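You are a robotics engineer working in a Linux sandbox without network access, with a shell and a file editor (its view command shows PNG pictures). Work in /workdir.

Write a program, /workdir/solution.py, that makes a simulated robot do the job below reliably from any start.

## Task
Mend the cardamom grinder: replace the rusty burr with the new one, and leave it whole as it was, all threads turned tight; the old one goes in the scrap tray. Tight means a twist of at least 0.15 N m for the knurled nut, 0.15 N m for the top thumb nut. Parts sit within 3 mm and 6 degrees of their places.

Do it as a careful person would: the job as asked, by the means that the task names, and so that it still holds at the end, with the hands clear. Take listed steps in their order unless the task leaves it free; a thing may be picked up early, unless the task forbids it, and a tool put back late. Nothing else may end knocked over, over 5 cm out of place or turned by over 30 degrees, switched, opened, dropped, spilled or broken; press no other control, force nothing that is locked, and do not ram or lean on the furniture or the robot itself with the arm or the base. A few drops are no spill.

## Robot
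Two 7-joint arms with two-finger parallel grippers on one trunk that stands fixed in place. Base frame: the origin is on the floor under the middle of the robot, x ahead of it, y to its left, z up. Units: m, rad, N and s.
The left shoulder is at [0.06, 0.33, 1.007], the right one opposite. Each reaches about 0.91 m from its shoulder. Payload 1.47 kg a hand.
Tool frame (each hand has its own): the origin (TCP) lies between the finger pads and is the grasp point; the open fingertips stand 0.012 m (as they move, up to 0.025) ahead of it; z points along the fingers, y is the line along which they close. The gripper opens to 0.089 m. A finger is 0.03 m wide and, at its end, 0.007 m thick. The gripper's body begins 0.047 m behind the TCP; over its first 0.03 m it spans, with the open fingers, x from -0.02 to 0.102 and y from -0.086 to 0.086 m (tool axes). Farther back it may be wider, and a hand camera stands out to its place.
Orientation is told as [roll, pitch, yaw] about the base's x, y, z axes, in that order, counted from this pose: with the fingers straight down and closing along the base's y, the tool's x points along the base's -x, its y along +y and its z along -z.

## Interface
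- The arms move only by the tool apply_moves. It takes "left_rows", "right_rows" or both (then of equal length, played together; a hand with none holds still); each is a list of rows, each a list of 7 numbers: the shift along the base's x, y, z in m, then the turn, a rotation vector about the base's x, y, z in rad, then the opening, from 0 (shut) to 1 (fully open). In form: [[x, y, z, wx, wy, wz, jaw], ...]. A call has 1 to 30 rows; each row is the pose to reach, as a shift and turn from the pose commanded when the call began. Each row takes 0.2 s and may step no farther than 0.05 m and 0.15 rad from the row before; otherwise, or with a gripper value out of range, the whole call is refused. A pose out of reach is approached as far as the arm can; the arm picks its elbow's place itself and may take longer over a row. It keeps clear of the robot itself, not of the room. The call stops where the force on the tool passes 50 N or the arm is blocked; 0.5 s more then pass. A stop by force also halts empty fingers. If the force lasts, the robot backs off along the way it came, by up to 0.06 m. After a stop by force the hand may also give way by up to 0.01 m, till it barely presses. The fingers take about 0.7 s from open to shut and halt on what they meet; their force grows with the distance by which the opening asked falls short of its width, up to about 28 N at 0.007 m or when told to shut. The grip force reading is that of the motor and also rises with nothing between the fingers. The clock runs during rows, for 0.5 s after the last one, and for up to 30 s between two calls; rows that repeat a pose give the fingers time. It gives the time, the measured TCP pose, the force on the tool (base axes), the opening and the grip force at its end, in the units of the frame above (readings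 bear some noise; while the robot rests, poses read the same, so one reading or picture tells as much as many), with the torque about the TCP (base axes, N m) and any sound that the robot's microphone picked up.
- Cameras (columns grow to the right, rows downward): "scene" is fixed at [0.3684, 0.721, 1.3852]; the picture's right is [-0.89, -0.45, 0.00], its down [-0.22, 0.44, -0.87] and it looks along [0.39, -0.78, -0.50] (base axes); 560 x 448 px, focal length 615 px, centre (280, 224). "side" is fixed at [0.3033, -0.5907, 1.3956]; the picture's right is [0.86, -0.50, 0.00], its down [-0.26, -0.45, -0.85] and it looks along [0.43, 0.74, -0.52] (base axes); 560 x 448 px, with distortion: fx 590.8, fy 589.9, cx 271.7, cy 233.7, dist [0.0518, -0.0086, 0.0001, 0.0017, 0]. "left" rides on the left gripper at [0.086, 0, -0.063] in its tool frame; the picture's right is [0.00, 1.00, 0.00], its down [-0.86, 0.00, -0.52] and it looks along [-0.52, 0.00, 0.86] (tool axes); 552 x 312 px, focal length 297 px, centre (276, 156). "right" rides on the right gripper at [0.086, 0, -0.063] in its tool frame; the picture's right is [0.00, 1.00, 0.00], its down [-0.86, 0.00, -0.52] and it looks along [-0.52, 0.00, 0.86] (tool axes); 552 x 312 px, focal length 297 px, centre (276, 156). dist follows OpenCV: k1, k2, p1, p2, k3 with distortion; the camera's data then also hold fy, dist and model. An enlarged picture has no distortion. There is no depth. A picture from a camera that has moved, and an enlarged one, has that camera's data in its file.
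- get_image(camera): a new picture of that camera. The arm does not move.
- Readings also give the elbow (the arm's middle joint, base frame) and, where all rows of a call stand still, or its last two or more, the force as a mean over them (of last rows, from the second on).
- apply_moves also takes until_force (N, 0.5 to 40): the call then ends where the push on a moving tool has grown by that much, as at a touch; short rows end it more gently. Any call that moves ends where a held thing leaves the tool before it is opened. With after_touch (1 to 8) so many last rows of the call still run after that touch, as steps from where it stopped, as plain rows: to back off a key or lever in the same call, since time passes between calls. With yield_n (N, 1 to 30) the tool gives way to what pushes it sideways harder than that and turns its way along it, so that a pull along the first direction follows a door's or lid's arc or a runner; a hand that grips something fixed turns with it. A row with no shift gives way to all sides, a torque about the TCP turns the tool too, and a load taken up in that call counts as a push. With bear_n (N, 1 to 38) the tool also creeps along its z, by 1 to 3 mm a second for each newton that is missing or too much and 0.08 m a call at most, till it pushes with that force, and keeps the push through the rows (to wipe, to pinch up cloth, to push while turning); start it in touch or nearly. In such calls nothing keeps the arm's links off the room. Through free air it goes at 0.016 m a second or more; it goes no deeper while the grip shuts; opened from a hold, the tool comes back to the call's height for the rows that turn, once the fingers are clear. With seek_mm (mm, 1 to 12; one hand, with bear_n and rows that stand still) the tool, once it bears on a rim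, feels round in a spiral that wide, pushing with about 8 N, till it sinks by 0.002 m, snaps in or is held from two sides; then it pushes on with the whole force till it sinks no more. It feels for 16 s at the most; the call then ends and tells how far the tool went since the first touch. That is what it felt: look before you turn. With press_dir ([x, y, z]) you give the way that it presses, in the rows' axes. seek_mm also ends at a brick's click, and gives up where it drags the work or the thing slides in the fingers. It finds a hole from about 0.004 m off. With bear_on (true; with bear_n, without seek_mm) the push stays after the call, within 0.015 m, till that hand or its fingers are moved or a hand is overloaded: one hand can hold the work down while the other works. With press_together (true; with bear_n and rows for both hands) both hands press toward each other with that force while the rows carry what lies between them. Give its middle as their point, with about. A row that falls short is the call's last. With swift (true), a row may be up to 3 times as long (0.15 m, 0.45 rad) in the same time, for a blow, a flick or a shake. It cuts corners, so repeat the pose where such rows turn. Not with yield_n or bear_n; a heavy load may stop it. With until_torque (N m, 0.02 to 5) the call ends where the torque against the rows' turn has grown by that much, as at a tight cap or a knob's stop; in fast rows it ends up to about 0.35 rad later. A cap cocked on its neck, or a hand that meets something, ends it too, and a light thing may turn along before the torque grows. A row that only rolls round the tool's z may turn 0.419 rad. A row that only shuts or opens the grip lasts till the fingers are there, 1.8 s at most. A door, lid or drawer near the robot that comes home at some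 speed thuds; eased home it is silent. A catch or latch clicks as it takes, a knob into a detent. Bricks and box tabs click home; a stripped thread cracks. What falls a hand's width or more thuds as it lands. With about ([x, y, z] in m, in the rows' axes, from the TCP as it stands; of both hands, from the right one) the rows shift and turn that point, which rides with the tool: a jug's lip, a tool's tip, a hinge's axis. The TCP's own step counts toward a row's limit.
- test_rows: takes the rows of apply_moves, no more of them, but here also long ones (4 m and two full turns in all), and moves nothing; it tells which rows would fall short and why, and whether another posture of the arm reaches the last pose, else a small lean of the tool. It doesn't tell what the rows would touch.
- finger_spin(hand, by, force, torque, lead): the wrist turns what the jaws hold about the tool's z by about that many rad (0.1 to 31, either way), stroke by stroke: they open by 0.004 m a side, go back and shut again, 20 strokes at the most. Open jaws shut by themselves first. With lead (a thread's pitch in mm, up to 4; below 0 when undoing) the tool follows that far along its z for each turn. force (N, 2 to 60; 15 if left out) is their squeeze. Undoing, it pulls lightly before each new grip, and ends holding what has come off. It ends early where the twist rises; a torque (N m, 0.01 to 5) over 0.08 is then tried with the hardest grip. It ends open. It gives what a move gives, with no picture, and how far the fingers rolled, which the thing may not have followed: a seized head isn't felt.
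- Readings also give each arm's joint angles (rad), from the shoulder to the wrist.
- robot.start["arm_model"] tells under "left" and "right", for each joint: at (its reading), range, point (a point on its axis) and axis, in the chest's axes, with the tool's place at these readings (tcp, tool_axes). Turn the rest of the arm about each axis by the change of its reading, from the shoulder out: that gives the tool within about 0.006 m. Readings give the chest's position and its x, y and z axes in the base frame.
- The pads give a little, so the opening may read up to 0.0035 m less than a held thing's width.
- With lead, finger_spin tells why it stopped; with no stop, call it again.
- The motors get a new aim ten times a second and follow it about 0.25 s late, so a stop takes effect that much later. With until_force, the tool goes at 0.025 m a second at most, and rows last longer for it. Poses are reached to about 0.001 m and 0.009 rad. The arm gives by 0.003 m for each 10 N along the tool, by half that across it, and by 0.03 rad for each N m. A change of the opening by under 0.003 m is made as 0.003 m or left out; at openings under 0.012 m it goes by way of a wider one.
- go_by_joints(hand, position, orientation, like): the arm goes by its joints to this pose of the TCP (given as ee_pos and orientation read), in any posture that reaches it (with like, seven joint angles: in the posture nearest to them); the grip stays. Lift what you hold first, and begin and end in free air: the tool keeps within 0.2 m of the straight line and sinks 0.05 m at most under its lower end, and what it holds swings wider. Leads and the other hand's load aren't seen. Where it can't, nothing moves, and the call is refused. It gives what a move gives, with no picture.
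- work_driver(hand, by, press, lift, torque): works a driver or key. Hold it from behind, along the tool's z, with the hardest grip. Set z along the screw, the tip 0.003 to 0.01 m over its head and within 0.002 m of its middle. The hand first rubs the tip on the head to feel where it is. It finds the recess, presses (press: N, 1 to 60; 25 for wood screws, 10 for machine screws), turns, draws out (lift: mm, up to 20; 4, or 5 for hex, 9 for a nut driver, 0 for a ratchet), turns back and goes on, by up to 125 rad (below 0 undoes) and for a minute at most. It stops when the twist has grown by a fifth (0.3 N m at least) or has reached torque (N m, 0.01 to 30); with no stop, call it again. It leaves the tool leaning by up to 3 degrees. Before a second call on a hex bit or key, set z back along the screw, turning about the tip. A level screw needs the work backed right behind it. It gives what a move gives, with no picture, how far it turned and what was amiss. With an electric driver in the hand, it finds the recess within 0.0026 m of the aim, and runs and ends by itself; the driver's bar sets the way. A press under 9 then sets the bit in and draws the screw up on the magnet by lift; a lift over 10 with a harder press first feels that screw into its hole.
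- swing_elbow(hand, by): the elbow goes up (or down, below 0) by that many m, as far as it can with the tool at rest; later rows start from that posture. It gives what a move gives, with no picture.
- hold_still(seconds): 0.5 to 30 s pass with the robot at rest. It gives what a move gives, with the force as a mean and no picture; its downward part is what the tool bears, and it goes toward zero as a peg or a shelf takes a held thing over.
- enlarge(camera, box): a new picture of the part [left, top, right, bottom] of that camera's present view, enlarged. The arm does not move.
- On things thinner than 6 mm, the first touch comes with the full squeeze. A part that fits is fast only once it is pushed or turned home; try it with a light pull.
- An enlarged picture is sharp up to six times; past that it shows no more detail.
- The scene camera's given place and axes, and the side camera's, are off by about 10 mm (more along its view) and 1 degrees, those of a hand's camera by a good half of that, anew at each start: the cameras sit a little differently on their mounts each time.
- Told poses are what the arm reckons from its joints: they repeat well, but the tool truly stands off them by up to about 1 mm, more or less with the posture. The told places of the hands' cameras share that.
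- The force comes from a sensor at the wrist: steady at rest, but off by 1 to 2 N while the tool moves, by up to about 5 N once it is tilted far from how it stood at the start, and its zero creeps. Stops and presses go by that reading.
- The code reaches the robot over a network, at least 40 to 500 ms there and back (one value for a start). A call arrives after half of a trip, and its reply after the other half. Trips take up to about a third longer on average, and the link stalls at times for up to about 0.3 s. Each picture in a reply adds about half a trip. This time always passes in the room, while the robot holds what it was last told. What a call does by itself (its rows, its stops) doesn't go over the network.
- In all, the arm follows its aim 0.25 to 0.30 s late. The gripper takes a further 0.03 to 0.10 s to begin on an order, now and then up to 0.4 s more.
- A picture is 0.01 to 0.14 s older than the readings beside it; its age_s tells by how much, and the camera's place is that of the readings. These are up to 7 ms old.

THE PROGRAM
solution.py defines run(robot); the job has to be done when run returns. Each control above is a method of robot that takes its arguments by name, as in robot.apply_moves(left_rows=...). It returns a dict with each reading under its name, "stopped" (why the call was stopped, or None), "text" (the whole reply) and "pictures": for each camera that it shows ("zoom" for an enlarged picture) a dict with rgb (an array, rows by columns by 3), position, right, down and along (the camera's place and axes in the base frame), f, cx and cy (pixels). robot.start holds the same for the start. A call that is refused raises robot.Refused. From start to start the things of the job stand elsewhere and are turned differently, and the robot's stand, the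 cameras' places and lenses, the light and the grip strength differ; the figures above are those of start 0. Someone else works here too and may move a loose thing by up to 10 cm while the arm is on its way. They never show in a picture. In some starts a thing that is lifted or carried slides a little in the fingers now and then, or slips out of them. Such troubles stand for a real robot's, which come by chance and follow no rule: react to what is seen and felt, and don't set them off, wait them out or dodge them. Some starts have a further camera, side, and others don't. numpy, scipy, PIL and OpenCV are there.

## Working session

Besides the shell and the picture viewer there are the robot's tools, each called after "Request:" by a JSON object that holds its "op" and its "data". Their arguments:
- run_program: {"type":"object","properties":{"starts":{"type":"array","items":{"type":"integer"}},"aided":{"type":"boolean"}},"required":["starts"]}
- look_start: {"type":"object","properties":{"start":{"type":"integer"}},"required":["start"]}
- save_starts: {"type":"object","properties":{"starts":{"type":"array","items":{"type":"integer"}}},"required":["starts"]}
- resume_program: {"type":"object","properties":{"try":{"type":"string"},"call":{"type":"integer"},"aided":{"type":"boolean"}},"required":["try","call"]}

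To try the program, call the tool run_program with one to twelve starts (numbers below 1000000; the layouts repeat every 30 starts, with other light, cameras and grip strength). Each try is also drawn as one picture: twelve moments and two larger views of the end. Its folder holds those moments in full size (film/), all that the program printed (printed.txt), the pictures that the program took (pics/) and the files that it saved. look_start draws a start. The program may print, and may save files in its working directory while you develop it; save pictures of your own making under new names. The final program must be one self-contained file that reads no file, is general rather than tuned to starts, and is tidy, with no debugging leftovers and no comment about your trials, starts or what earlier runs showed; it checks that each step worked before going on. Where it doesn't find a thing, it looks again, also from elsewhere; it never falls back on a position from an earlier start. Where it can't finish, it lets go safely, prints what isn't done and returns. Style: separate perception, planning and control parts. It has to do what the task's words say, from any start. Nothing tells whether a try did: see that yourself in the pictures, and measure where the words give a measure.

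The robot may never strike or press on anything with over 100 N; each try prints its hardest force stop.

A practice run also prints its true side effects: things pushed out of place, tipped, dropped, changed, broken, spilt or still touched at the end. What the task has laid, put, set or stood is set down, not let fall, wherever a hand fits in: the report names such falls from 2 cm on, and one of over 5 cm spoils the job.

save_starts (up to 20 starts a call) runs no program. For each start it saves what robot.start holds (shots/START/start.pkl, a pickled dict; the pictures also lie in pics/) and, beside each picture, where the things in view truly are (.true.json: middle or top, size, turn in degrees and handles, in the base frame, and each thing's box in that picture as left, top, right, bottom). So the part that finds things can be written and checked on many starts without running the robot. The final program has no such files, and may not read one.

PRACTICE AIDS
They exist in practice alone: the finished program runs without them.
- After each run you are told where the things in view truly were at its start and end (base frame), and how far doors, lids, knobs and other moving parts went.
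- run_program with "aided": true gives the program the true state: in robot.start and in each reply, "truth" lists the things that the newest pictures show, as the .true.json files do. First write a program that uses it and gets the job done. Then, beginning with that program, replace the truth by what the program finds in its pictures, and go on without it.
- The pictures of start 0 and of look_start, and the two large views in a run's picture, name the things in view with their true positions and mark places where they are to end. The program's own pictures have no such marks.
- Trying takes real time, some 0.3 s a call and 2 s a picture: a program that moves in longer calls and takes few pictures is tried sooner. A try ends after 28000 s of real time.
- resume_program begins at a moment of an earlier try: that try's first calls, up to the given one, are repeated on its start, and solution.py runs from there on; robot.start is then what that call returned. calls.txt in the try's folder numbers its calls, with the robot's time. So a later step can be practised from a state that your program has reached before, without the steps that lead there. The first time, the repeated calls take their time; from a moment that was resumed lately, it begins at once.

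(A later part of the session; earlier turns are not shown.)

```bash
cd /workdir && cat src/60_job.py
```

```text
# ======================================================================================
# The job
# ======================================================================================

class Job:
    FIRST_GUESS = np.array([0.695, 0.07, 0.74])
    ATTEMPTS = 7

    def __init__(self, robot):
        self.arm, self.camera, self.scene = Arm(robot), Camera(robot), Scene()
        self.load = None
        self.yaws = {}
        self.done = []

    # ---- Seeing ------------------------------------------------------------------------

    def dressed(self, view):
        self.arm.align(view.tool)
        view.in_the_way = [Thing(finger_solids(self.arm.opening), view.tool)]
        if self.load:
            view.in_the_way += self.load.part.at(view.tool * self.load.in_hand)
        return view

    def look(self, point, radius):
        return self.dressed(self.camera.close_up(self.arm.tool, point, radius))

    def overviews(self):
        """Overviews of the work from one lookout after another."""
        for pose in lookouts(self.scene.mat.p if self.scene.mat else self.FIRST_GUESS):
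            if self.scene.body:
                self.travel(pose, FULL_OPENING)
            else:
                self.arm.unfold(pose)
            yield self.dressed(self.camera.overview())

    def get_bearings(self):
        """Find the grinder, learn from it how the camera sits, and then find the rest."""
        scene = self.scene
        self.arm.clear_other_arm()
        for overview in self.overviews():
            scene.mat, scene.mat_halves = find_mat(overview, self.FIRST_GUESS[2]) or (None, None)
            fit = scene.mat and find_grinder(overview, scene)
            if borne_out(fit, 0.5):
                break
        else:
            raise Stuck('the grinder is not to be seen')
        scene.body = fit.frame
        self.calibrate_camera()
        overview.camera = overview.told * self.camera.mount
        scene.mat, scene.mat_halves = find_mat(overview, scene.body.p[2])
        if not self.take_stock(overview, [NEW_BURR]):
            self.survey(NEW_BURR)

    def calibrate_camera(self):
        scene = self.scene
        for _ in range(3):
            sightings = []
            for pose in calibration_poses(scene.body):
                if pose.lean == self.arm.aim.lean == 0 and apart(pose.p, self.arm.aim.p) < 0.003:
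                    self.arm.play(self.arm.rolled(pose.heading - self.arm.aim.heading, 0.0))
                else:
                    self.arm.fly([pose], 0.045)
                view = self.look(scene.body.p + UP * 0.12, 0.085)
                fit = track(view, scene.grinder, scene.body, 0.02 if sightings else 0.035,
                            LOOSELY * [1, 1, 2, 0.3, 0.3, 1], rises=span(-0.024, 0.024, 0.006))
                if not sightings:
                    scene.body = Frame.upright(fit.frame.p, fit.frame.yaw)
                    for part in (HOPPER, CRANK):
                        place = fit.frame * scene.stack[part]
                        place = best_yaw(view, part.at(place), place)
                        place = refine(view, part.at, place, STANDING, scene.things([part])).frame
                        scene.stack[part] = Frame.upright(UP * part.seat, place.yaw - fit.frame.yaw)
                if borne_out(fit, 0.5):
                    sightings.append((view, Frame(fit.frame.p, fit.frame.R)))
            if len(sightings) == 4:
                self.camera.mount, scene.body, miss = calibrate(sightings, scene.grinder)
                if miss < 0.8:
                    self.yaws = {part: frame.yaw for part, frame in scene.stack.items()}
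                    return
            fit = find_grinder(next(self.overviews()), scene)
            scene.body = fit.frame if borne_out(fit, 0.5) else scene.body
        raise Stuck('the pictures of the grinder do not agree')

    def take_stock(self, view, wanted):
        """Note where an overview shows the things. Tells whether it leaves none wanted."""
        scene = self.scene
        fit = track_grinder(view, scene)
        if not borne_out(fit):
            fit = find_grinder(view, scene)
        if borne_out(fit):
            scene.body = Frame.upright((*fit.frame.p[:2], scene.mat.p[2]), fit.frame.yaw)
        scene.tray = find_tray(view, scene.mat.p[2]) or scene.tray
        for part in [part for part in scene.loose if part not in wanted]:
            fit = track_loose(view, scene, part, 0.004)
            if fit.count > 45 and fit.support < 0.45:
                scene.forget(part)
                wanted.append(part)
        for part in list(wanted):
            fit = find_loose(view, scene, part, scene.mat.p, 0.42)
            if borne_out(fit, 0.65) and fit.count > 40:
                scene.loose[part] = fit.frame
                wanted.remove(part)
        return scene.tray is not None and not wanted

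    def survey(self, *wanted):
        """Look over the whole work, from one place after another, till all is accounted for."""
        wanted = list(wanted)
        for view in self.overviews():
            self.scene.surprises = []
            for part in wanted:
                self.scene.forget(part)
            if self.take_stock(view, wanted):
                return
        raise Stuck(f'the {wanted[0].name if wanted else "tray"} is not to be seen')

    def sight_grinder(self, view):
        fit = track_grinder(view, self.scene)
        if not borne_out(fit, 0.5):
            self.survey()
            raise Mishap('the grinder was not where it had been')
        self.scene.body = fit.frame

    def sight_on_shaft(self, part):
        """Look at a part from over the shaft; note and tell whether it is on it."""
        scene = self.scene
        expected = scene.stack.get(part, Frame.upright(UP * part.seat, self.yaws.get(part, 0.0)))
        grasp = plan_shaft_grasp(scene, part, scene.body * expected)
        self.travel(self.over_shaft(grasp), part.opening)
        view = self.look(scene.body.p + UP * max(part.seat, 0.09), 0.062)
        self.sight_grinder(view)
        fit = track_on_shaft(view, scene, part, expected.p[2] - 0.002, expected.p[2] + 0.002,
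                             scene.body.yaw + expected.yaw, 0.4)
        if not borne_out(fit, 0.75):
            anywhere = track_on_shaft(view, scene, part, part.seat - 0.002, SHAFT_TOP,
                                      scene.body.yaw, np.pi)
            fit = max(fit, anywhere, key=evidence)
        there = borne_out(fit, 0.55 if part in scene.stack else 0.72)
        scene.forget(part)
        if there:
            scene.stack[part] = scene.body.inverse() * fit.frame
        return there

    def sight_loose(self, part):
        """Look at a loose part from close by; note and tell whether it is there."""
        scene = self.scene
        middle = scene.loose[part].out(part.middle)
        view = self.look(middle, 0.06)
        fit = track_loose(view, scene, part, 0.008)
        if not borne_out(fit, 0.8):
            found = find_loose(view, scene, part, middle, 0.045)
            fit = max([fit, found] if borne_out(found, 0.65) else [fit], key=evidence)
        scene.forget(part)
        if borne_out(fit):
            scene.loose[part] = fit.frame
        return borne_out(fit)

    def sight_load(self, view):
        """Measure how the held part sits in the fingers."""
        view.in_the_way = view.in_the_way[:1]
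        fit = track_held(view, self.load)
        if borne_out(fit, 0.45):
            self.load = self.load._replace(in_hand=view.tool.inverse() * fit.frame)
        view.in_the_way += self.load.part.at(view.tool * self.load.in_hand)

    def yaw_error(self, part):
        """Look how far a part on the shaft is turned from how it was."""
        scene = self.scene
        known = scene.stack[part]
        self.rise()
        if not self.sight_on_shaft(part):
            scene.stack[part] = known
        turned = scene.stack[part].yaw - self.yaws[part]
        return (turned + part.period / 2) % part.period - part.period / 2

    # ---- Moving about ------------------------------------------------------------------

    def travel(self, goal, opening=None):
        """Go to a pose round or over the things; with a part in hand, low and gently."""
        arm, goal = self.arm, within_reach(goal)
        if self.load:
            points, margin, gap, step = self.load.points, 0.014, 0.006, 0.024
        else:
            points = hand_points(max(arm.opening, opening))
            margin, gap, step = 0.020, 0.020, 0.045
            if opening > arm.jaw + 0.02:
                self.rise()
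            arm.jaw = opening
        terrain = Terrain(self.scene, self.scene.obstacles())
        arm.fly(plan_path(terrain, points, arm.aim, goal, margin, gap), step)

    def rise(self, height=0.0):
        """Draw the open fingers straight up, out of the things and at least to this height."""
        arm, terrain = self.arm, Terrain(self.scene, self.scene.obstacles(), known=0.2)
        cloud = arm.aim.frame.out(hand_points(arm.opening)) - arm.aim.p
        lift = max(terrain.lift(cloud, arm.aim.p, 0.020) + 0.015, height - arm.aim.p[2])
        if lift > 0:
            arm.fly([within_reach(arm.aim.shifted(UP * lift * s)) for s in (0.5, 1)], 0.03)

    def over_shaft(self, pose):
        return pose.at_height(self.scene.body.p[2] + 0.208)

    def working_lean(self, part):
        frame = self.scene.body * Frame.upright(UP * part.seat, self.yaws.get(part, 0.0))
        return plan_shaft_grasp(self.scene, part, frame).lean

    # ---- Taking and putting ------------------------------------------------------------

    def reach_down(self, part, frame, grasp):
        """Bring the open fingers down round a part."""
        tips = grasp.frame.out(hand_points(self.arm.jaw))[:, 2].min()
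        near = frame.out(part.surface)
        near = near[np.linalg.norm((near - grasp.p)[:, :2], axis=1) < 0.045]
        self.arm.fly([grasp.shifted(UP * (near[:, 2].max() - tips + 0.004))], 0.03)
        if self.arm.lower(grasp) > 0.003:
            raise Mishap('the fingers met something')

    def hold(self, part, frame, width, serves=True):
        self.scene.forget(part)
        if not part.period and frame.tilt < 0.2:
            frame = frame.moved(spin=UP * (self.arm.aim.heading - frame.yaw))
        self.load = Load(part, self.arm.tool.inverse() * frame, width, serves)

    def take_off(self, part):
        """Take a part off the shaft."""
        arm, scene = self.arm, self.scene
        if not self.sight_on_shaft(part):
            raise Mishap('it is not on the shaft')
        frame = scene.place_of(part)
        if part.pitch:
            frame = Frame.upright((*scene.body.p[:2], frame.p[2]))
        grasp = plan_shaft_grasp(scene, part, frame)
        self.reach_down(part, frame, grasp)
        if part.pitch:
            turns = THREAD_TURNS - max(0.0, scene.stack[part].p[2] - part.seat - MM) / part.pitch
            arm.unscrew(part, turns)
            frame = Frame.upright(frame.p + arm.aim.p - grasp.p)
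        else:
            unloaded = arm.force
            arm.shut_on(part.width)
            arm.yield_sideways(unloaded)
        self.hold(part, frame, part.width)
        top = arm.aim.shifted(UP * (scene.body.p[2] + OVER_SHAFT - frame.p[2]))
        arm.fly([top], 0.012)

    def pick_up(self, part):
        """Pick up a loose part, looking for it anew whenever it is not where it was."""
        arm, scene = self.arm, self.scene
        for _ in range(6):
            if part not in scene.loose:
                self.survey(part)
            frame, pick = scene.loose[part], plan_pick(scene, part, self.working_lean(part))
            if pick is None:
                raise Stuck(f'there is no room to grip the {part.name}')
            self.travel(pick.pose.shifted(UP * (HOVER - min(part.grip, 0.02))), pick.width + SLACK)
            if not self.sight_loose(part):
                scene.decoys.append(frame.out(part.middle))
                continue
            seen = scene.loose[part]
            swing = wrap(part.bearing(seen) - part.bearing(frame))
            if np.linalg.norm(seen.p - frame.p) < 0.004 and abs(swing) < 0.1:
                break
        else:
            raise Mishap('it is not where it seemed to be')
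        scene.decoys = []
        grasp = Pose(seen.p + turn(UP * swing) @ (pick.pose.p - frame.p),
                     pick.pose.heading + swing, pick.pose.lean)
        self.reach_down(part, seen, grasp)
        arm.shut_on(pick.width)
        self.hold(part, seen, pick.width, pick.serves)
        arm.fly([within_reach(arm.aim.shifted(UP * rise)) for rise in (0.025, 0.05)], 0.016)

    def set_down(self, spot, ground):
        """Put the held part down on a spot, if the ground there has the colour that it should."""
        arm, scene, part = self.arm, self.scene, self.load.part
        heading = easiest(spot.yaw - self.load.askew, spot.foot)
        self.travel(self.load.resting_pose(spot.foot, heading).shifted(
            UP * 0.062 - 0.02 * level(heading)))
        view = self.look(spot.foot + UP * 0.03, 0.07)
        self.sight_load(view)
        footprint = Frame.upright(*spot).out(underside(part.surface) * [1, 1, 0])
        around = np.vstack([footprint + shift for shift in circle(0.005, 4)]
                           + [spot.foot + circle(part.width / 2 + 0.014, 24)])
        around = around[scene.on_mat(around, 0.003)]
        if not ground_looks(view, ground, around, scene.grinder(scene.body) + [
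                thing for thing in scene.strewn() if ground is is_blue]):
            scene.surprises.append(spot.foot)
            raise Mishap('the place for it had changed')
        pose = self.load.resting_pose(spot.foot, heading)
        self.travel(pose.shifted(UP * 0.012))
        for _ in range(3):
            if arm.lower(pose.shifted(-UP * 0.005), 2.5) < 0.008:
                break
        else:
            arm.move([pose.shifted(UP * 0.06)], 0.012)
            scene.surprises.append(spot.foot)
            raise Mishap('something is under it')
        frame = self.let_go()
        scene.loose[part] = Frame.upright((*frame.p[:2], spot.foot[2]), frame.yaw)
        self.rise(arm.aim.p[2] + 0.05)
        if not self.sight_loose(part):
            raise Mishap('it does not stay where it was put')

    def let_go(self):
        """Open the fingers; tells where the part was."""
        load, self.load = self.load, None
        frame = self.arm.tool * load.in_hand
        self.arm.open(load.width + SLACK)
        return frame

    def park(self):
        """Put the held part on the mat, leaving room for those still to come off."""
        scene, part = self.scene, self.load.part
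        later = [other for other in ABOVE_BURR if other in scene.stack and RUSTY_BURR in scene.stack]
        for parts in (later + [part], [part]):
            spot = plan_parking(scene, self.load, {other: self.working_lean(other) for other in parts})
            if spot:
                return self.set_down(spot, is_blue)
        raise Stuck(f'there is no room on the mat for the {part.name}')

    def insertion_pose(self, height, yaw, nudge=(0.0, 0.0, 0.0)):
        """The pose that holds the part on the shaft's axis with its foot at this height."""
        load, body = self.load, self.scene.body
        headings = shaft_headings(self.scene, load.part, body.yaw + yaw - load.askew)
        return load.pose(body.p + UP * height + nudge, max(
            headings, key=lambda h: min(0.002, spare_reach(*load.pose(body.p + UP * OVER_SHAFT, h)))))

    def put_on(self, yaw):
        """Slide the held part down the shaft to its seat, or a nut to the start of its thread."""
        arm, scene, part = self.arm, self.scene, self.load.part
        self.travel(self.insertion_pose(OVER_SHAFT + 0.002, yaw))
        view = self.look(scene.body.p + UP * 0.15, 0.06)
        self.sight_load(view)
        self.sight_grinder(view)
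        arm.fly([within_reach(self.insertion_pose(SHAFT_TOP + 0.004, yaw))], 0.012)
        rest = part.seat + THREAD_TURNS * part.pitch
        for nudge in (np.zeros(3), np.zeros(3), *circle(1.2 * MM, 5), *circle(2.2 * MM, 6)):
            goal = self.insertion_pose(rest - 0.003, yaw, nudge)
            if apart(goal.p, arm.aim.p) > 0.8 * MM:
                arm.move([arm.aim.shifted(UP * 0.002), goal.at_height(arm.aim.p[2] + 0.002)], 0.002)
            if arm.lower(goal) < 0.0055:
                break
        else:
            arm.fly([self.insertion_pose(OVER_SHAFT, yaw)], 0.012)
            self.load = self.load._replace(serves=False)
            raise Mishap('it does not go onto the shaft')
        if part.pitch:
            self.start_thread()
        frame = self.let_go()
        scene.stack[part] = Frame.upright(UP * rest, frame.yaw - scene.body.yaw)

    def start_thread(self):
        """Give the held nut a first part of a turn about its own axis."""
        arm, load = self.arm, self.load
        foot = (arm.aim.frame * load.in_hand).p - UP * 0.7 * MM
        arm.move([load.pose(foot, arm.aim.heading - angle) for angle in span(0, 1.0, 0.25)], 0.003)

    def reach_for_nut(self, nut):
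        """Bring the open fingers round a nut that is on the shaft."""
        arm, scene = self.arm, self.scene
        frame = Frame(scene.body.p + UP * scene.stack[nut].p[2])
        grasp = grasp_pose(nut, frame.p, azimuth(frame.p), 0.0)
        if np.linalg.norm(arm.aim.p - grasp.p) > 0.012:
            self.travel(self.over_shaft(grasp), nut.opening)
            self.reach_down(nut, frame, grasp)
        else:
            arm.fly([grasp._replace(heading=arm.aim.heading)], 0.003)

    def screw_home(self, nut):
        """Run a nut that is on the shaft down its thread, and tighten it."""
        arm, scene = self.arm, self.scene
        self.reach_for_nut(nut)
        arm.run_down(nut, (scene.stack[nut].p[2] - nut.seat) / nut.pitch - 0.2)
        scene.stack[nut] = Frame(UP * nut.seat)
        twist = arm.tighten(nut)
        arm.open(nut.opening)
        if twist < TIGHT + 0.02:
            raise Mishap(f'it bore a twist of only {twist:.2f} N m')
        print(f'The {nut.name} is tight: {twist:.2f} N m.')

    def swing(self, part, nut, angle):
        """Turn the part under a loose nut: the fingers straddle the nut and push the part's spoke."""
        arm, scene = self.arm, self.scene
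        opening, sense = nut.width + 0.009, np.sign(angle)
        spoke = next(solid for solid in part.solids if isinstance(solid, Block))
        corner = np.array([FINGER_HALF, opening / 2])
        idle = np.arctan2(corner[1], corner[0]) - np.arcsin(spoke.high[1] / np.linalg.norm(corner))
        frame = scene.place_of(part)
        heading = min((easiest(frame.yaw + flip, frame.p) for flip in (0, np.pi)),
                      key=lambda h: abs(h + sense * idle - azimuth(frame.p)))
        tips = scene.body.p + UP * (part.seat + spoke.high[2] - 0.005)
        pose = pinch(tips, opening, heading, 0.0)
        self.travel(self.over_shaft(pose), opening)
        self.reach_down(nut, scene.place_of(nut), pose)
        arm.play(arm.rolled(sense * idle + angle, 0.0, 0.1), until_torque=0.1)
        arm.play(arm.rolled(-sense * 0.3, 0.0))
        self.rise()

    def fasten(self, nut):
        """Tighten a nut, and once more from a better start if that has turned the part under it."""
        under = ABOVE_BURR[ABOVE_BURR.index(nut) - 1]
        lead = DRAG.get(under, 0.0)
        for attempts_left in (2, 1, 0):
            self.screw_home(nut)
            error = self.yaw_error(under)
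            if abs(error) < 0.06 or not attempts_left:
                return
            lead -= 0.7 * np.clip(error, -0.15, 0.15) * (under in DRAG)
            self.reach_for_nut(nut)
            self.arm.loosen(nut)
            self.scene.stack[nut] = Frame(UP * (nut.seat + nut.pitch / 2))
            for _ in range(4):
                error = self.yaw_error(under) - lead
                if abs(error) < 0.03:
                    break
                self.swing(under, nut, -np.clip(error, -0.8, 0.8))

    def take(self, part):
        """Get the part into the fingers, in any way."""
        if part in self.scene.stack:
            self.take_off(part)
        elif not self.load:
            self.pick_up(part)

    # ---- The steps ---------------------------------------------------------------------

    def remove(self, part):
        scene = self.scene
        if part in scene.loose and not plan_pick(scene, part, self.working_lean(part)):
            return
        self.take(part)
        self.park()
        if scene.surprises:
            self.survey()

    def scrap(self, part):
        if self.load and self.scene.surprises:
            self.park()
        if self.scene.surprises:
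            self.survey()
        self.take(part)
        spot = plan_scrapping(self.scene, self.load)
        if spot is None:
            raise Stuck('the tray is out of reach')
        self.set_down(spot, is_red)

    def seated(self, part, slack=0.0):
        """Whether a part was seen on its seat. The crank droops there till its nut is on."""
        frame = self.scene.stack.get(part)
        rise, tilt = (0.0055, 0.2) if part is CRANK else (0.003 + slack, 0.08)
        return (frame is not None and -0.003 < frame.p[2] - part.seat < rise
                and apart(frame.p, (0, 0)) < 0.003 and frame.tilt < tilt)

    def fit(self, part):
        if not self.seated(part, THREAD_TURNS * part.pitch):
            for _ in range(5):
                self.take(part)
                if self.load.serves:
                    break
                self.park()
            else:
                raise Mishap('it could not be gripped the right way')
            self.put_on(self.yaws.get(part, 0.0) + DRAG.get(part, 0.0))
        if part.pitch:
            self.fasten(part)
        self.rise()
        if not (self.sight_on_shaft(part) and self.seated(part)):
            raise Mishap('it does not sit on its seat')

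    def check(self, part):
        """See that the scrapped part still lies in the tray."""
        self.survey()
        if self.load or not self.scene.in_tray(self.scene.loose[part].out(part.middle)):
            self.scrap(part)

    def recover(self, part, mishap):
        """Find out how things stand after a mishap."""
        arm, scene = self.arm, self.scene
        if isinstance(mishap, Slipped):
            self.load = None
            scene.forget(part)
        if self.load:
            return
        arm.open(min(FULL_OPENING, max(arm.opening, part.width) + 0.013))
        self.rise()
        if part in scene.loose or not self.sight_on_shaft(part):
            self.survey(part)

    def persist(self, step, part):
        """Carry out a step, trying again after each mishap."""
        mishap = None
        for _ in range(self.ATTEMPTS):
            try:
                if mishap:
                    self.recover(part, mishap)
                step(part)
                self.done.append((step.__name__, part))
                return
            except Mishap as trouble:
                print(f'Trouble with the {part.name}: {trouble}.')
                mishap = trouble
        raise Stuck(f'the {part.name} gave trouble again and again')

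    def steps(self):
        return ([(self.remove, part) for part in reversed(ABOVE_BURR)] + [(self.scrap, RUSTY_BURR)]
                + [(self.fit, part) for part in (NEW_BURR, *ABOVE_BURR)] + [(self.check, RUSTY_BURR)])

    def work(self):
        self.get_bearings()
        for step, part in self.steps():
            self.persist(step, part)

    def withdraw(self):
        """Put down what is held and take the hand away from the work."""
        if self.load:
            self.park()
        if self.scene.body:
            self.arm.open(self.arm.opening + 0.013)
            self.rise()
            self.travel(next(lookouts(self.scene.mat.p)), FULL_OPENING)


def run(robot):
    job = Job(robot)
    for stage in (job.work, job.withdraw):
        try:
            stage()
        except (Mishap, Stuck, robot.Refused) as reason:
            print(f'Stopped: {reason}.')
    undone = [f'{step.__name__} the {part.name}' for step, part in job.steps()
              if (step.__name__, part) not in job.done]
    print('Not done: ' + ', '.join(undone) + '.' if undone else 'The grinder is mended.')
```

```bash
cd /workdir && cat src/20_models.py && cat dev/harness.py && cat dev/x_thread.py && cat lg.sh
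```

```text
# ======================================================================================
# Models of the things
# ======================================================================================

class Lathe:
    """A solid of revolution about an upright axis.

    Its profile is a closed line of (radius, height) corners. The corners listed as rims show
    as circles; the sides that begin at the corners listed as flanks show in outline.
    """
    CELL = 0.25 * MM

    def __init__(self, profile, rims=(), flanks=(), at=(0, 0)):
        self.profile = np.array(profile, float) * MM
        self.rims, self.flanks = rims, flanks
        self.at = np.array([*at, 0.0]) * MM
        self.centred = not self.at.any()
        radius, top = self.profile.max(0)
        self.low = self.at + [-radius, -radius, self.profile[:, 1].min()]
        self.high = self.at + [radius, radius, top]
        section = np.zeros((int(top / self.CELL) + 3, int(1.5 * radius / self.CELL) + 3), np.uint8)
        cv2.fillPoly(section, [np.round(self.profile / self.CELL).astype(np.int32)], 1)
        self.section = cv2.erode(section, np.ones((5, 5), np.uint8))
        line = [a + (b - a) * share for a, b in zip(self.profile, np.roll(self.profile, -1, 0))
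                for share in span(0, 1, 0.008 / np.linalg.norm(b - a))[:-1]]
        self.surface = np.vstack([self.at + circle(r, int(8 + 600 * r), z) for r, z in line])

    def holds(self, points):
        """Which points within the solid's bounds lie in it."""
        r = np.hypot(points[..., 0] - self.at[0], points[..., 1] - self.at[1])
        row, column = (points[..., 2] / self.CELL).astype(int), (r / self.CELL).astype(int)
        return self.section[row, column] > 0

    def edges(self, eye):
        """Points on the edges that an eye there may see, and the edges' directions."""
        for r, z in self.profile[list(self.rims)]:
            out = circle(1.0, int(12 + 1800 * r))
            yield self.at + r * out + z * UP, np.cross(UP, out)
        x, y, height = eye - self.at
        for i in self.flanks:
            (r0, z0), (r1, z1) = self.profile[i:i + 2]
            cosine = (r0 + (r1 - r0) / (z1 - z0) * (height - z0)) / max(np.hypot(x, y), 1e-6)
            for side in (-1, 1) if abs(cosine) < 1 else ():
                out = level(np.arctan2(y, x) + side * np.arccos(cosine))
                yield straight_edge(self.at + r0 * out + z0 * UP, self.at + r1 * out + z1 * UP)


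class Block:
    """A box. The sides of its top that run along the named axes show as edges."""
    centred = False

    def __init__(self, x, y, z, shows=''):
        self.low, self.high = np.array([x, y, z], float).T * MM
        self.shows = shows
        points = lattice(*(span(a, b, 0.01) for a, b in zip(self.low, self.high)))
        self.surface = points[~self.holds(points)]

    def holds(self, points):
        return np.all((points > self.low + 0.4 * MM) & (points < self.high - 0.4 * MM), -1)

    def edges(self, eye):
        (x0, y0, _), (x1, y1, z) = self.low, self.high
        sides = {'x': [((x0, y, z), (x1, y, z)) for y in (y0, y1)],
                 'y': [((x, y0, z), (x, y1, z)) for x in (x0, x1)]}
        for axis in self.shows:
            for a, b in sides[axis]:
                yield straight_edge(np.array(a), np.array(b))


def circle(radius, count, z=0.0):
    angles = np.linspace(0, 2 * np.pi, count, endpoint=False)
    return np.column_stack([radius * np.cos(angles), radius * np.sin(angles), np.full(count, z)])


def straight_edge(a, b):
    length = np.linalg.norm(b - a)
    count = int(3 + 300 * length)
    shares = (np.arange(count)[:, None] + 0.5) / count
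    return a + (b - a) * shares, np.tile((b - a) / length, (count, 1))


def surface_of(solids):
    return np.vstack([solid.surface for solid in solids])


Thing = namedtuple('Thing', 'solids frame')
Handle = namedtuple('Handle', 'x low high width')


class Part:
    """A part of the grinder. Its frame lies at its foot, on the axis of its bore.

    seat: the height of its foot when fitted.  leans: the tool's leans that serve at the shaft.
    handles: the cylinders on it that the jaws can close on; the first one serves at the shaft.
    face: a circle (radius, height) on its top that shows its colour, which is warm or grey.
    tumbles: the turns (rotation vectors in degrees) in which it may lie after a fall.
    period: the turn after which it looks the same, 0 if it is round.
    pitch: its thread's, 0 if it has none.  twist: the torque to tighten it with.
    """

    def __init__(self, name, solids, seat, handles, face, warm,
                 leans=(0.0,), tumbles=(), period=0.0, pitch=0.0, twist=0.0):
        self.name, self.solids, self.warm, self.leans = name, solids, warm, leans
        self.seat, self.pitch, self.period, self.twist = seat * MM, pitch * MM, period, twist
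        self.handles = [Handle(*handle) for handle in np.array(handles) * MM]
        self.grip, self.width = self.handles[0].low, self.handles[0].width
        self.opening, self.middle = self.width + SLACK, UP * self.handles[0].high / 2
        self.face = circle(face[0] * MM, 8, face[1] * MM)
        self.surface = surface_of(solids)
        self.height = self.surface[:, 2].max()
        self.radius = np.hypot(*self.surface[:, :2].T).max()
        self.tumbles = [self.lying(turn(spin)) for spin in np.radians(tumbles)]

    def at(self, frame):
        return [Thing(self.solids, frame)]

    def lying(self, R):
        """Its frame when it lies, turned thus, on the ground over the origin."""
        return Frame((*-(R @ self.middle)[:2], -(self.surface @ R[2]).min()), R)

    def bearing(self, frame):
        """The heading that the jaws have to suit; any serves for a round part that stands."""
        if abs(frame.R[2, 2]) < 0.9:
            return float(np.arctan2(frame.R[1, 2], frame.R[0, 2]))
        return frame.yaw if self.period else 0.0


BODY = [
    Block((-68, 68), (-68, 68), (0, 12)),
    Block((-59.7, 59.7), (-59.7, 59.7), (12, 67.2), shows='xy'),
    *(Lathe([(0, 68), (3.5, 68), (3.5, 69.1), (0, 69.1)], rims=[2], at=(x, y))
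      for x in (-47.8, 47.8) for y in (-47.8, 47.8)),
    Lathe([(24.8, 68), (30.8, 68), (30.8, 76.6), (24.8, 76.6)], rims=[2, 3]),
    Lathe([(0, 68), (4.1, 68), (4, 142), (2.75, 143), (3.1, 164), (2, 166), (0, 166)],
          rims=[5], flanks=[1, 3])]
PLATE_HALF, PLATE_TOP, SHAFT_TOP = 0.060, 0.068, 0.166
THREAD_TURNS = 6
TIGHT = 0.15
SLACK = 0.013

BURR = [Lathe([(4.3, 0), (14, 0), (8.6, 21), (9, 31.6), (4.3, 31.6)], rims=[3, 4], flanks=[2])]
RUSTY_BURR, NEW_BURR = (
    Part(name, BURR, seat=68, handles=[(0, 20.3, 31.6, 18), (0, 0, 9, 27.5)], face=(6.6, 31.6),
         warm=warm, leans=(0.66,), tumbles=[(99, 0, 0), (180, 0, 0)])
    for name, warm in (('rusty burr', True), ('new burr', False)))
RING = Part(
    'grinding ring',
    [Lathe([(16, 0), (22.7, 0), (22.5, 21), (21.9, 22), (16.2, 22)], rims=[1, 3, 4], flanks=[1])],
    seat=68, handles=[(0, 10.8, 22, 45.5)], face=(19, 22), warm=False, leans=(0.66,),
    tumbles=[(90, 0, 0)])
HOPPER = Part(
    'hopper',
    [Lathe([(24, 0), (27, 0), (27, 14), (42.9, 50), (39.8, 50), (24, 14)], rims=[3, 4]),
     Lathe([(4.5, 38), (9.9, 38), (10, 57.8), (4.5, 57.8)], rims=[2, 3], flanks=[1]),
     Block((-37, 37), (-1.9, 1.9), (38, 45.7), shows='x')],
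    seat=76, handles=[(0, 40, 57.8, 20), (0, 47, 57.8, 20)], face=(41.3, 50), warm=True,
    leans=(0.0, 0.15, 0.3), period=np.pi)
KNURLED_NUT = Part(
    'knurled nut',
    [Lathe([(4.3, 0), (17.1, 0), (17, 9.8), (4.3, 9.8)], rims=[1, 2, 3], flanks=[1])],
    seat=134, handles=[(0, 1.5, 9.8, 33)], face=(11, 9.8), warm=False, tumbles=[(90, 0, 0)],
    pitch=1.25, twist=0.24)
CRANK = Part(
    'crank',
    [Lathe([(3.25, 0), (11, 0), (11, 11.8), (3.25, 11.8)], rims=[2, 3]),
     Block((10, 69), (-5.6, 5.6), (0, 3.3), shows='x'),
     Lathe([(0, 3), (4, 3), (4, 8), (8.8, 11), (8.8, 27), (6, 30), (0, 30)],
           flanks=[3], at=(63, 0))],
    seat=144, handles=[(0, 1.8, 11.8, 22), (0, 4.5, 11.8, 22), (63, 11, 27, 17.6)],
    face=(7, 11.8), warm=False, tumbles=[(90, 0, 0), (-90, 0, 0)], period=2 * np.pi)
THUMB_NUT = Part(
    'thumb nut',
    [Lathe([(0, 0), (12.1, 0), (12, 15), (5, 21), (0, 21)], rims=[1, 2, 3], flanks=[1])],
    seat=156, handles=[(0, 1.8, 15, 24)], face=(4, 21), warm=True, tumbles=[(90, 0, 0)],
    pitch=1.0, twist=0.22)
ABOVE_BURR = [RING, HOPPER, KNURLED_NUT, CRANK, THUMB_NUT]
DRAG = {CRANK: 0.17}  # the turn that a part makes along with its nut as that is tightened

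TRAY = [Block((-55, 55), (-45, 45), (0, 4)),
        *(Block((-55, 55), y, (0, 22)) for y in ((-45, -41), (41, 45))),
        *(Block(x, (-45, 45), (0, 22)) for x in ((-55, -51), (51, 55)))]
TRAY_INSIDE, TRAY_FLOOR = np.array([0.051, 0.041]), 0.004
MAT_THICKNESS = 0.012
SOMETHING = [Lathe([(0, 0), (45, 0), (45, 45), (0, 45)])]

HAND = [Block((-20, 20), (-65, 65), (-77, -46)),
        Block((-38, 38), (-58, 58), (-150, -77)),
        Block((-64, -38), (-25, 25), (-120, -73)),
        Block((66, 106), (-25, 25), (-85, -45)),
        Block((38, 75), (-12, 12), (-125, -73)),
        Block((-45, 45), (-45, 45), (-280, -150)),
        Block((-110, -45), (-80, 80), (-280, -215))]
CAMERA_IN_TOOL = Frame((0.0862, 0.0, -0.0631),
                       [[0.0, -0.856, -0.517], [1.0, 0.0, 0.0], [0.0, -0.517, 0.856]])
SHOULDER = np.array([0.06, 0.33, 1.007])
FULL_OPENING = 0.089
FINGER_HALF = 0.015


def azimuth(point):
    """The heading from the shoulder to the point; the wrist is mid-range at this heading."""
    return float(np.arctan2(point[1] - SHOULDER[1], point[0] - SHOULDER[0]))


def finger_reach(opening):
    """How far the fingertips stand ahead of the TCP; they swing on an arc."""
    return np.sqrt(0.055 ** 2 - (0.0355 - (FULL_OPENING - opening) / 2) ** 2) - 0.030


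@lru_cache(maxsize=64)
def finger_solids(opening):
    """The two fingers in the tool frame."""
    tip, pad = finger_reach(opening) / MM, opening / 2 / MM
    steps = [(15, 8, (tip - 20, tip)), (15, 22, (tip - 45, tip - 20)),
             (18, max(40, 60 - pad), (-50, tip - 45))]
    return [Block((-half, half), sorted((side * pad, side * (pad + thick))), z)
            for half, thick, z in steps for side in (-1, 1)]


def within(frame, half_sizes, points):
    """Which points lie over the rectangle round this frame."""
    return np.all(np.abs(frame.into(points)[..., :2]) < half_sizes, -1)


class Scene:
    """What is known of where the things are.

    stack holds frames within the body's, loose holds frames within the base's. At a surprise the
    ground looked wrong; a decoy looked like a part from afar, but not from close by.
    """

    def __init__(self):
        self.mat = self.mat_halves = self.tray = self.body = None
        self.stack = {part: Frame(UP * part.seat) for part in (RUSTY_BURR, *ABOVE_BURR)}
        self.loose = {}
        self.surprises = []
        self.decoys = []

    def place_of(self, part):
        return self.body * self.stack[part] if part in self.stack else self.loose[part]

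    def forget(self, part):
        self.stack.pop(part, None)
        self.loose.pop(part, None)

    def grinder(self, body, without=()):
        """The body, put at this frame, and the parts on its shaft."""
        return [Thing(BODY, body)] + [Thing(part.solids, body * frame)
                                      for part, frame in self.stack.items() if part not in without]

    def strewn(self, without=()):
        """The things that are not on the grinder's shaft."""
        tray = [Thing(TRAY, self.tray)] if self.tray else []
        return tray + [Thing(part.solids, frame)
                       for part, frame in self.loose.items() if part not in without]

    def obstacles(self, without=()):
        """The things, and room for something unknown wherever the ground looked wrong."""
        return self.things(without) + [Thing(SOMETHING, Frame(place)) for place in self.surprises]

    def things(self, without=()):
        return self.grinder(self.body, without) + self.strewn(without)

    def on_mat(self, points, margin=0.0):
        return within(self.mat, self.mat_halves - margin, points)

    def in_tray(self, points, margin=0.0):
        return within(self.tray, TRAY_INSIDE - margin, points)

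    def grounded(self, points):
        """These points, put on whatever level surface lies there."""
        height = np.where(self.on_mat(points), 0.0, -MAT_THICKNESS)
        if self.tray:
            height[self.in_tray(points)] = TRAY_FLOOR
        if self.body:
            height[within(self.body, PLATE_HALF, points)] = PLATE_TOP
        return np.column_stack([points[:, :2], self.mat.p[2] + height])




# ------------------------------------------------------------------ dev harness
import pickle, sys, time, traceback, inspect
_run = run
_N = {'cardamom grinder body': None, 'top thumb nut': THUMB_NUT, 'grinder crank': CRANK, 'knurled nut': KNURLED_NUT,
      'grinder hopper': HOPPER, 'grinding ring': RING, 'rusty burr': RUSTY_BURR, 'new burr': NEW_BURR}
_NAME = {v: k for k, v in _N.items()}
_C = {p: np.array([0.0305 * (p is CRANK), 0, {CRANK: .030, HOPPER: .058, KNURLED_NUT: .01}.get(p, p.height) / 2]) for p in _NAME if p}
class Spy:
    def __init__(s, robot):
        s.r, s.start, s.Refused = robot, robot.start, robot.Refused
        s.T = {t['name']: t for t in robot.start.get('truth', [])}; s.rec = []; s.job = None; s.last = {}; s.n = 0; s.t = 0; s.cpu = time.process_time()
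    def where(s):
        return '>'.join(f.function for f in inspect.stack(0)[::-1] if f.function in WHERE)[-48:]
    def cmp(s, part, f):
        t = s.T.get(_NAME[part])
        if not t or not AIDED: return np.round(f.p, 4), round(np.degrees(f.yaw), 1), round(np.degrees(f.tilt), 1)
        c = f.out(_C[part]) if part else f.p
        e = (c - t['centre']) * 1000
        if not part: e[2] = (c[2] - .737) * 1000
        return f"e={np.round(e, 1)} yaw={np.degrees(f.yaw):.1f}/{t['yaw']} tilt={np.degrees(f.tilt):.1f}/{t['tilt']}"
    def diffs(s):
        j = s.job; sc = j.scene
        now = {None: sc.body} if sc.body else {}
        now.update(sc.loose)
        if sc.body: now.update(sc.stack)
        for p, f in now.items():
            if s.last.get(p) is not f:
                s.last[p] = f; print('      ~', p.name if p else 'body', 'stack' if p in sc.stack else '', s.cmp(p, sc.place_of(p) if p else f), np.round(f.p * 1000, 1) if p in sc.stack else '')
        if j.load and s.last.get('load') is not j.load:
            s.last['load'] = j.load; print('      ~ load', j.load.part.name, np.round(j.load.in_hand.p * 1000, 1), s.cmp(j.load.part, j.arm.tool * j.load.in_hand))
    def __getattr__(s, name):
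        fn = getattr(s.r, name)
        def call(**k):
            s.diffs(); cpu = time.process_time() - s.cpu; s.n += 1
            r = fn(**k); j = s.job; s.t = r.get('time', s.t)
            old = dict(s.T)
            for t in r.get('truth', []): s.T[t['name']] = t
            if r.get('pictures'):
                pic = dict(list(r['pictures'].values())[0]); pic['rgb'] = cv2.imencode('.jpg', pic['rgb'], [cv2.IMWRITE_JPEG_QUALITY, 98, cv2.IMWRITE_JPEG_SAMPLING_FACTOR, cv2.IMWRITE_JPEG_SAMPLING_FACTOR_444])[1]
                fr = lambda f: f and (f.p, f.R)
                s.rec.append(dict(tag=s.where(), n=s.n, pic=pic, w=j.arm.opening, T=dict(s.T), mount=fr(j.camera.mount), load=j.load and (j.load.part.name, fr(j.load.in_hand)),
                    body=fr(j.scene.body), mat=fr(j.scene.mat), halves=j.scene.mat_halves, tray=fr(j.scene.tray), stack={p.name: fr(f) for p, f in j.scene.stack.items()}, loose={p.name: fr(f) for p, f in j.scene.loose.items()}))
                print(f'{s.n} pic{len(s.rec) - 1} {s.where()}' + (f' cpu={cpu:.1f}' if cpu > .5 else ''))
            elif 'left_ee_pos' in r:
                ex = [l[:60] for l in r['text'].split('\n') if l and not l.startswith(('left', 'right_', 'time', 'chest'))]
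                ch = [f"{n[-5:]}{t['centre'] if 'centre' in t else t['top']}y{t['yaw']:.0f}t{t.get('tilt')}" for n, t in s.T.items() if n in old and t != old[n] and (n in _N or n == 'scrap tray')]
                print(f"{s.n} t={s.t} {s.where()} r{len(k.get('left_rows', []))} p={r['left_ee_pos']} q7={r['left_joint angles'][6]} F={r['left_force']} Mz={r['left_moment'][2]} w={r['left_grip_width']}", *ch, *ex, f'cpu={cpu:.1f}' if cpu > .5 else '')
            s.cpu = time.process_time(); return r
        return call
WHERE = {n for c in (Job, Arm) for n in vars(c)} - {'play', 'move', 'persist', 'work', 'look', 'take', '__init__', 'fly'}
def _logged(name):
    f = globals()[name]
    def g(*a, **k):
        r = f(*a, **k)
        if isinstance(r, Fit): print(f'      {name} sup={r.support:.2f} n={r.count}')
        elif name == 'calibrate': print('      mount', np.round(r[0].p * 1000, 1), np.round(np.degrees(Rotation.from_matrix(r[0].R).as_rotvec()), 2), 'miss', round(r[2], 2))
        elif name == 'plan_pick': print('      pick', r and (np.round(r.pose.p, 3), round(r.pose.heading, 2), r.pose.lean, r.width, r.serves))
        else: print('     ', name, r if not isinstance(r, dict) else {p.name: (np.round(v.foot[:2], 3).tolist(), round(v.heading, 2)) for p, v in r.items()})
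        return r
    globals()[name] = g
for _n in ('track', 'find_loose', 'find_grinder', 'calibrate', 'plan_parking', 'plan_scrapping', 'ground_looks', 'plan_pick'): _logged(_n)
SNAPS = {}; RESUME = None
_PN = {p.name: p for p in _NAME if p}
def _fr(f): return f and (f.p.tolist(), f.R.tolist())
def _snap(j):
    sc, a = j.scene, j.arm
    return dict(n=a.robot.n, body=_fr(sc.body), mat=_fr(sc.mat), tray=_fr(sc.tray), halves=sc.mat_halves.tolist(), stack={p.name: _fr(f) for p, f in sc.stack.items()},
        loose={p.name: _fr(f) for p, f in sc.loose.items()}, mount=_fr(j.camera.mount), gains=j.camera.gains.tolist(), aim=(a.aim.p.tolist(), float(a.aim.heading), float(a.aim.lean)), drift=a.drift.tolist(), jaw=float(a.jaw),
        yaws={p.name: y for p, y in j.yaws.items()}, done=[(s, p.name) for s, p in j.done], T=a.robot.T, f=j.camera.whole.f)
def _restore(j):
    S = RESUME; sc, a = j.scene, j.arm; F = lambda x: x and Frame(*x)
    sc.body, sc.mat, sc.tray, sc.mat_halves = F(S['body']), F(S['mat']), F(S['tray']), np.array(S['halves'])
    sc.stack = {_PN[n]: F(f) for n, f in S['stack'].items()}; sc.loose = {_PN[n]: F(f) for n, f in S['loose'].items()}
    j.camera.mount, j.camera.gains = F(S['mount']), np.array(S['gains']); a.aim = Pose(np.array(S['aim'][0]), *S['aim'][1:]); a.drift = np.array(S['drift']); a.jaw = S['jaw']
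    j.yaws = {_PN[n]: y for n, y in S['yaws'].items()}; j.done = [(s, _PN[n]) for s, n in S['done']]; a.robot.T.update(S['T']); a.robot.n += S['n']
_persist = Job.persist
def _persist2(j, step, part):
    key = f'{step.__name__} {part.name}'
    if (step.__name__, part) in j.done: return
    SNAPS[key] = _snap(j); print('##', key, 'call', j.arm.robot.n); _persist(j, step, part)
Job.persist = _persist2
def run(robot):
    global AIDED
    AIDED = 'truth' in robot.start
    out = sys.stdout; sys.stdout = open('log.txt', 'w', buffering=1); np.set_printoptions(suppress=True, precision=4)
    spy = Spy(robot)
    if RESUME:
        spy.start = dict(robot.hold_still(seconds=.5), pictures=robot.get_image(camera='left')['pictures']); spy.n = 2; Job.get_bearings = _restore
    init = Job.__init__
    def init2(self, r): spy.job = self; init(self, r)
    Job.__init__ = init2
    try: _run(spy); spy.diffs()
    except Exception: traceback.print_exc(file=sys.stdout); traceback.print_exc(file=out, limit=-2)
    pickle.dump(spy.rec, open('rec.pkl', 'wb')); pickle.dump(SNAPS, open('snaps.pkl', 'wb')); sys.stdout.close(); sys.stdout = out
    print(*[l[:110] for l in open('log.txt') if l.startswith(('Trouble', 'Stopped', 'Not done', 'The '))][-8:], 't =', spy.t, sep='')

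def _steps(j, nut, step, n, stop=9, rep=3):
    a = j.arm; out = []
    for k in range(n):
        a.play(a.rolled(step, 0.0) * rep if abs(step) < .4 else a.rolled(step, 0.0)); T = a.robot.T
        out.append(f"{a.twist:.2f}@{T[_NAME[nut]]['yaw']:.0f}")
        if abs(a.twist) > stop: break
    print('STEPS', nut.name, step, *out, T[_NAME[nut]]['centre'], 'hopper', T['grinder hopper']['yaw'], 'crank', T['grinder crank']['yaw'], 'kn', T['knurled nut']['yaw'], 'body', T['cardamom grinder body']['yaw'])
def _work(j):
    j.get_bearings(); a = j.arm; N = THUMB_NUT
    j.sight_on_shaft(N); j.reach_for_nut(N); a.regrip(N, 0.0); print('STEPS grip', a.reading['left_finger_force']); _steps(j, N, .04, 24)
    for k in range(3): a.regrip(N, WRIST_RANGE); _steps(j, N, -5.4, 1)
    a.regrip(N, 0.0); _steps(j, N, .04, 30); a.open(N.opening); j.rise()
    j.persist(j.remove, N); j.persist(j.remove, CRANK); N = KNURLED_NUT
    j.sight_on_shaft(N); j.reach_for_nut(N); a.regrip(N, 0.0); _steps(j, N, .04, 30); _steps(j, N, -.04, 45, .55)
    for k in range(2): a.regrip(N, 1.0); _steps(j, N, -1.6, 1)
    a.regrip(N, 0.0); _steps(j, N, .04, 30); a.open(N.opening); j.rise()
Job.work = _work
#!/bin/sh
# lg.sh run [from-pattern] : compact log without the strokes
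sed -n "/${2:-##}/,\$p" /workdir/runs/$1/log.txt | grep -v 'unscrew\|run_down>regrip' | sed 's/stopped in row \([0-9]*\) (left hand)/STOP\1/; s/the force on the tool changed/force/; s/ q7=[^ ]*//; s/[a-z_]*>\([a-z_]*>[a-z_]* \)/\1/; s/[a-z_]*>\([a-z_]*>[a-z_]* \)/\1/; s/[a-z_]*>\([a-z_]*>[a-z_]* \)/\1/; s/, / /g; s/\([^0-9]\)0\./\1./g; s/   */ /g' | cut -c1-${3:-170}
```

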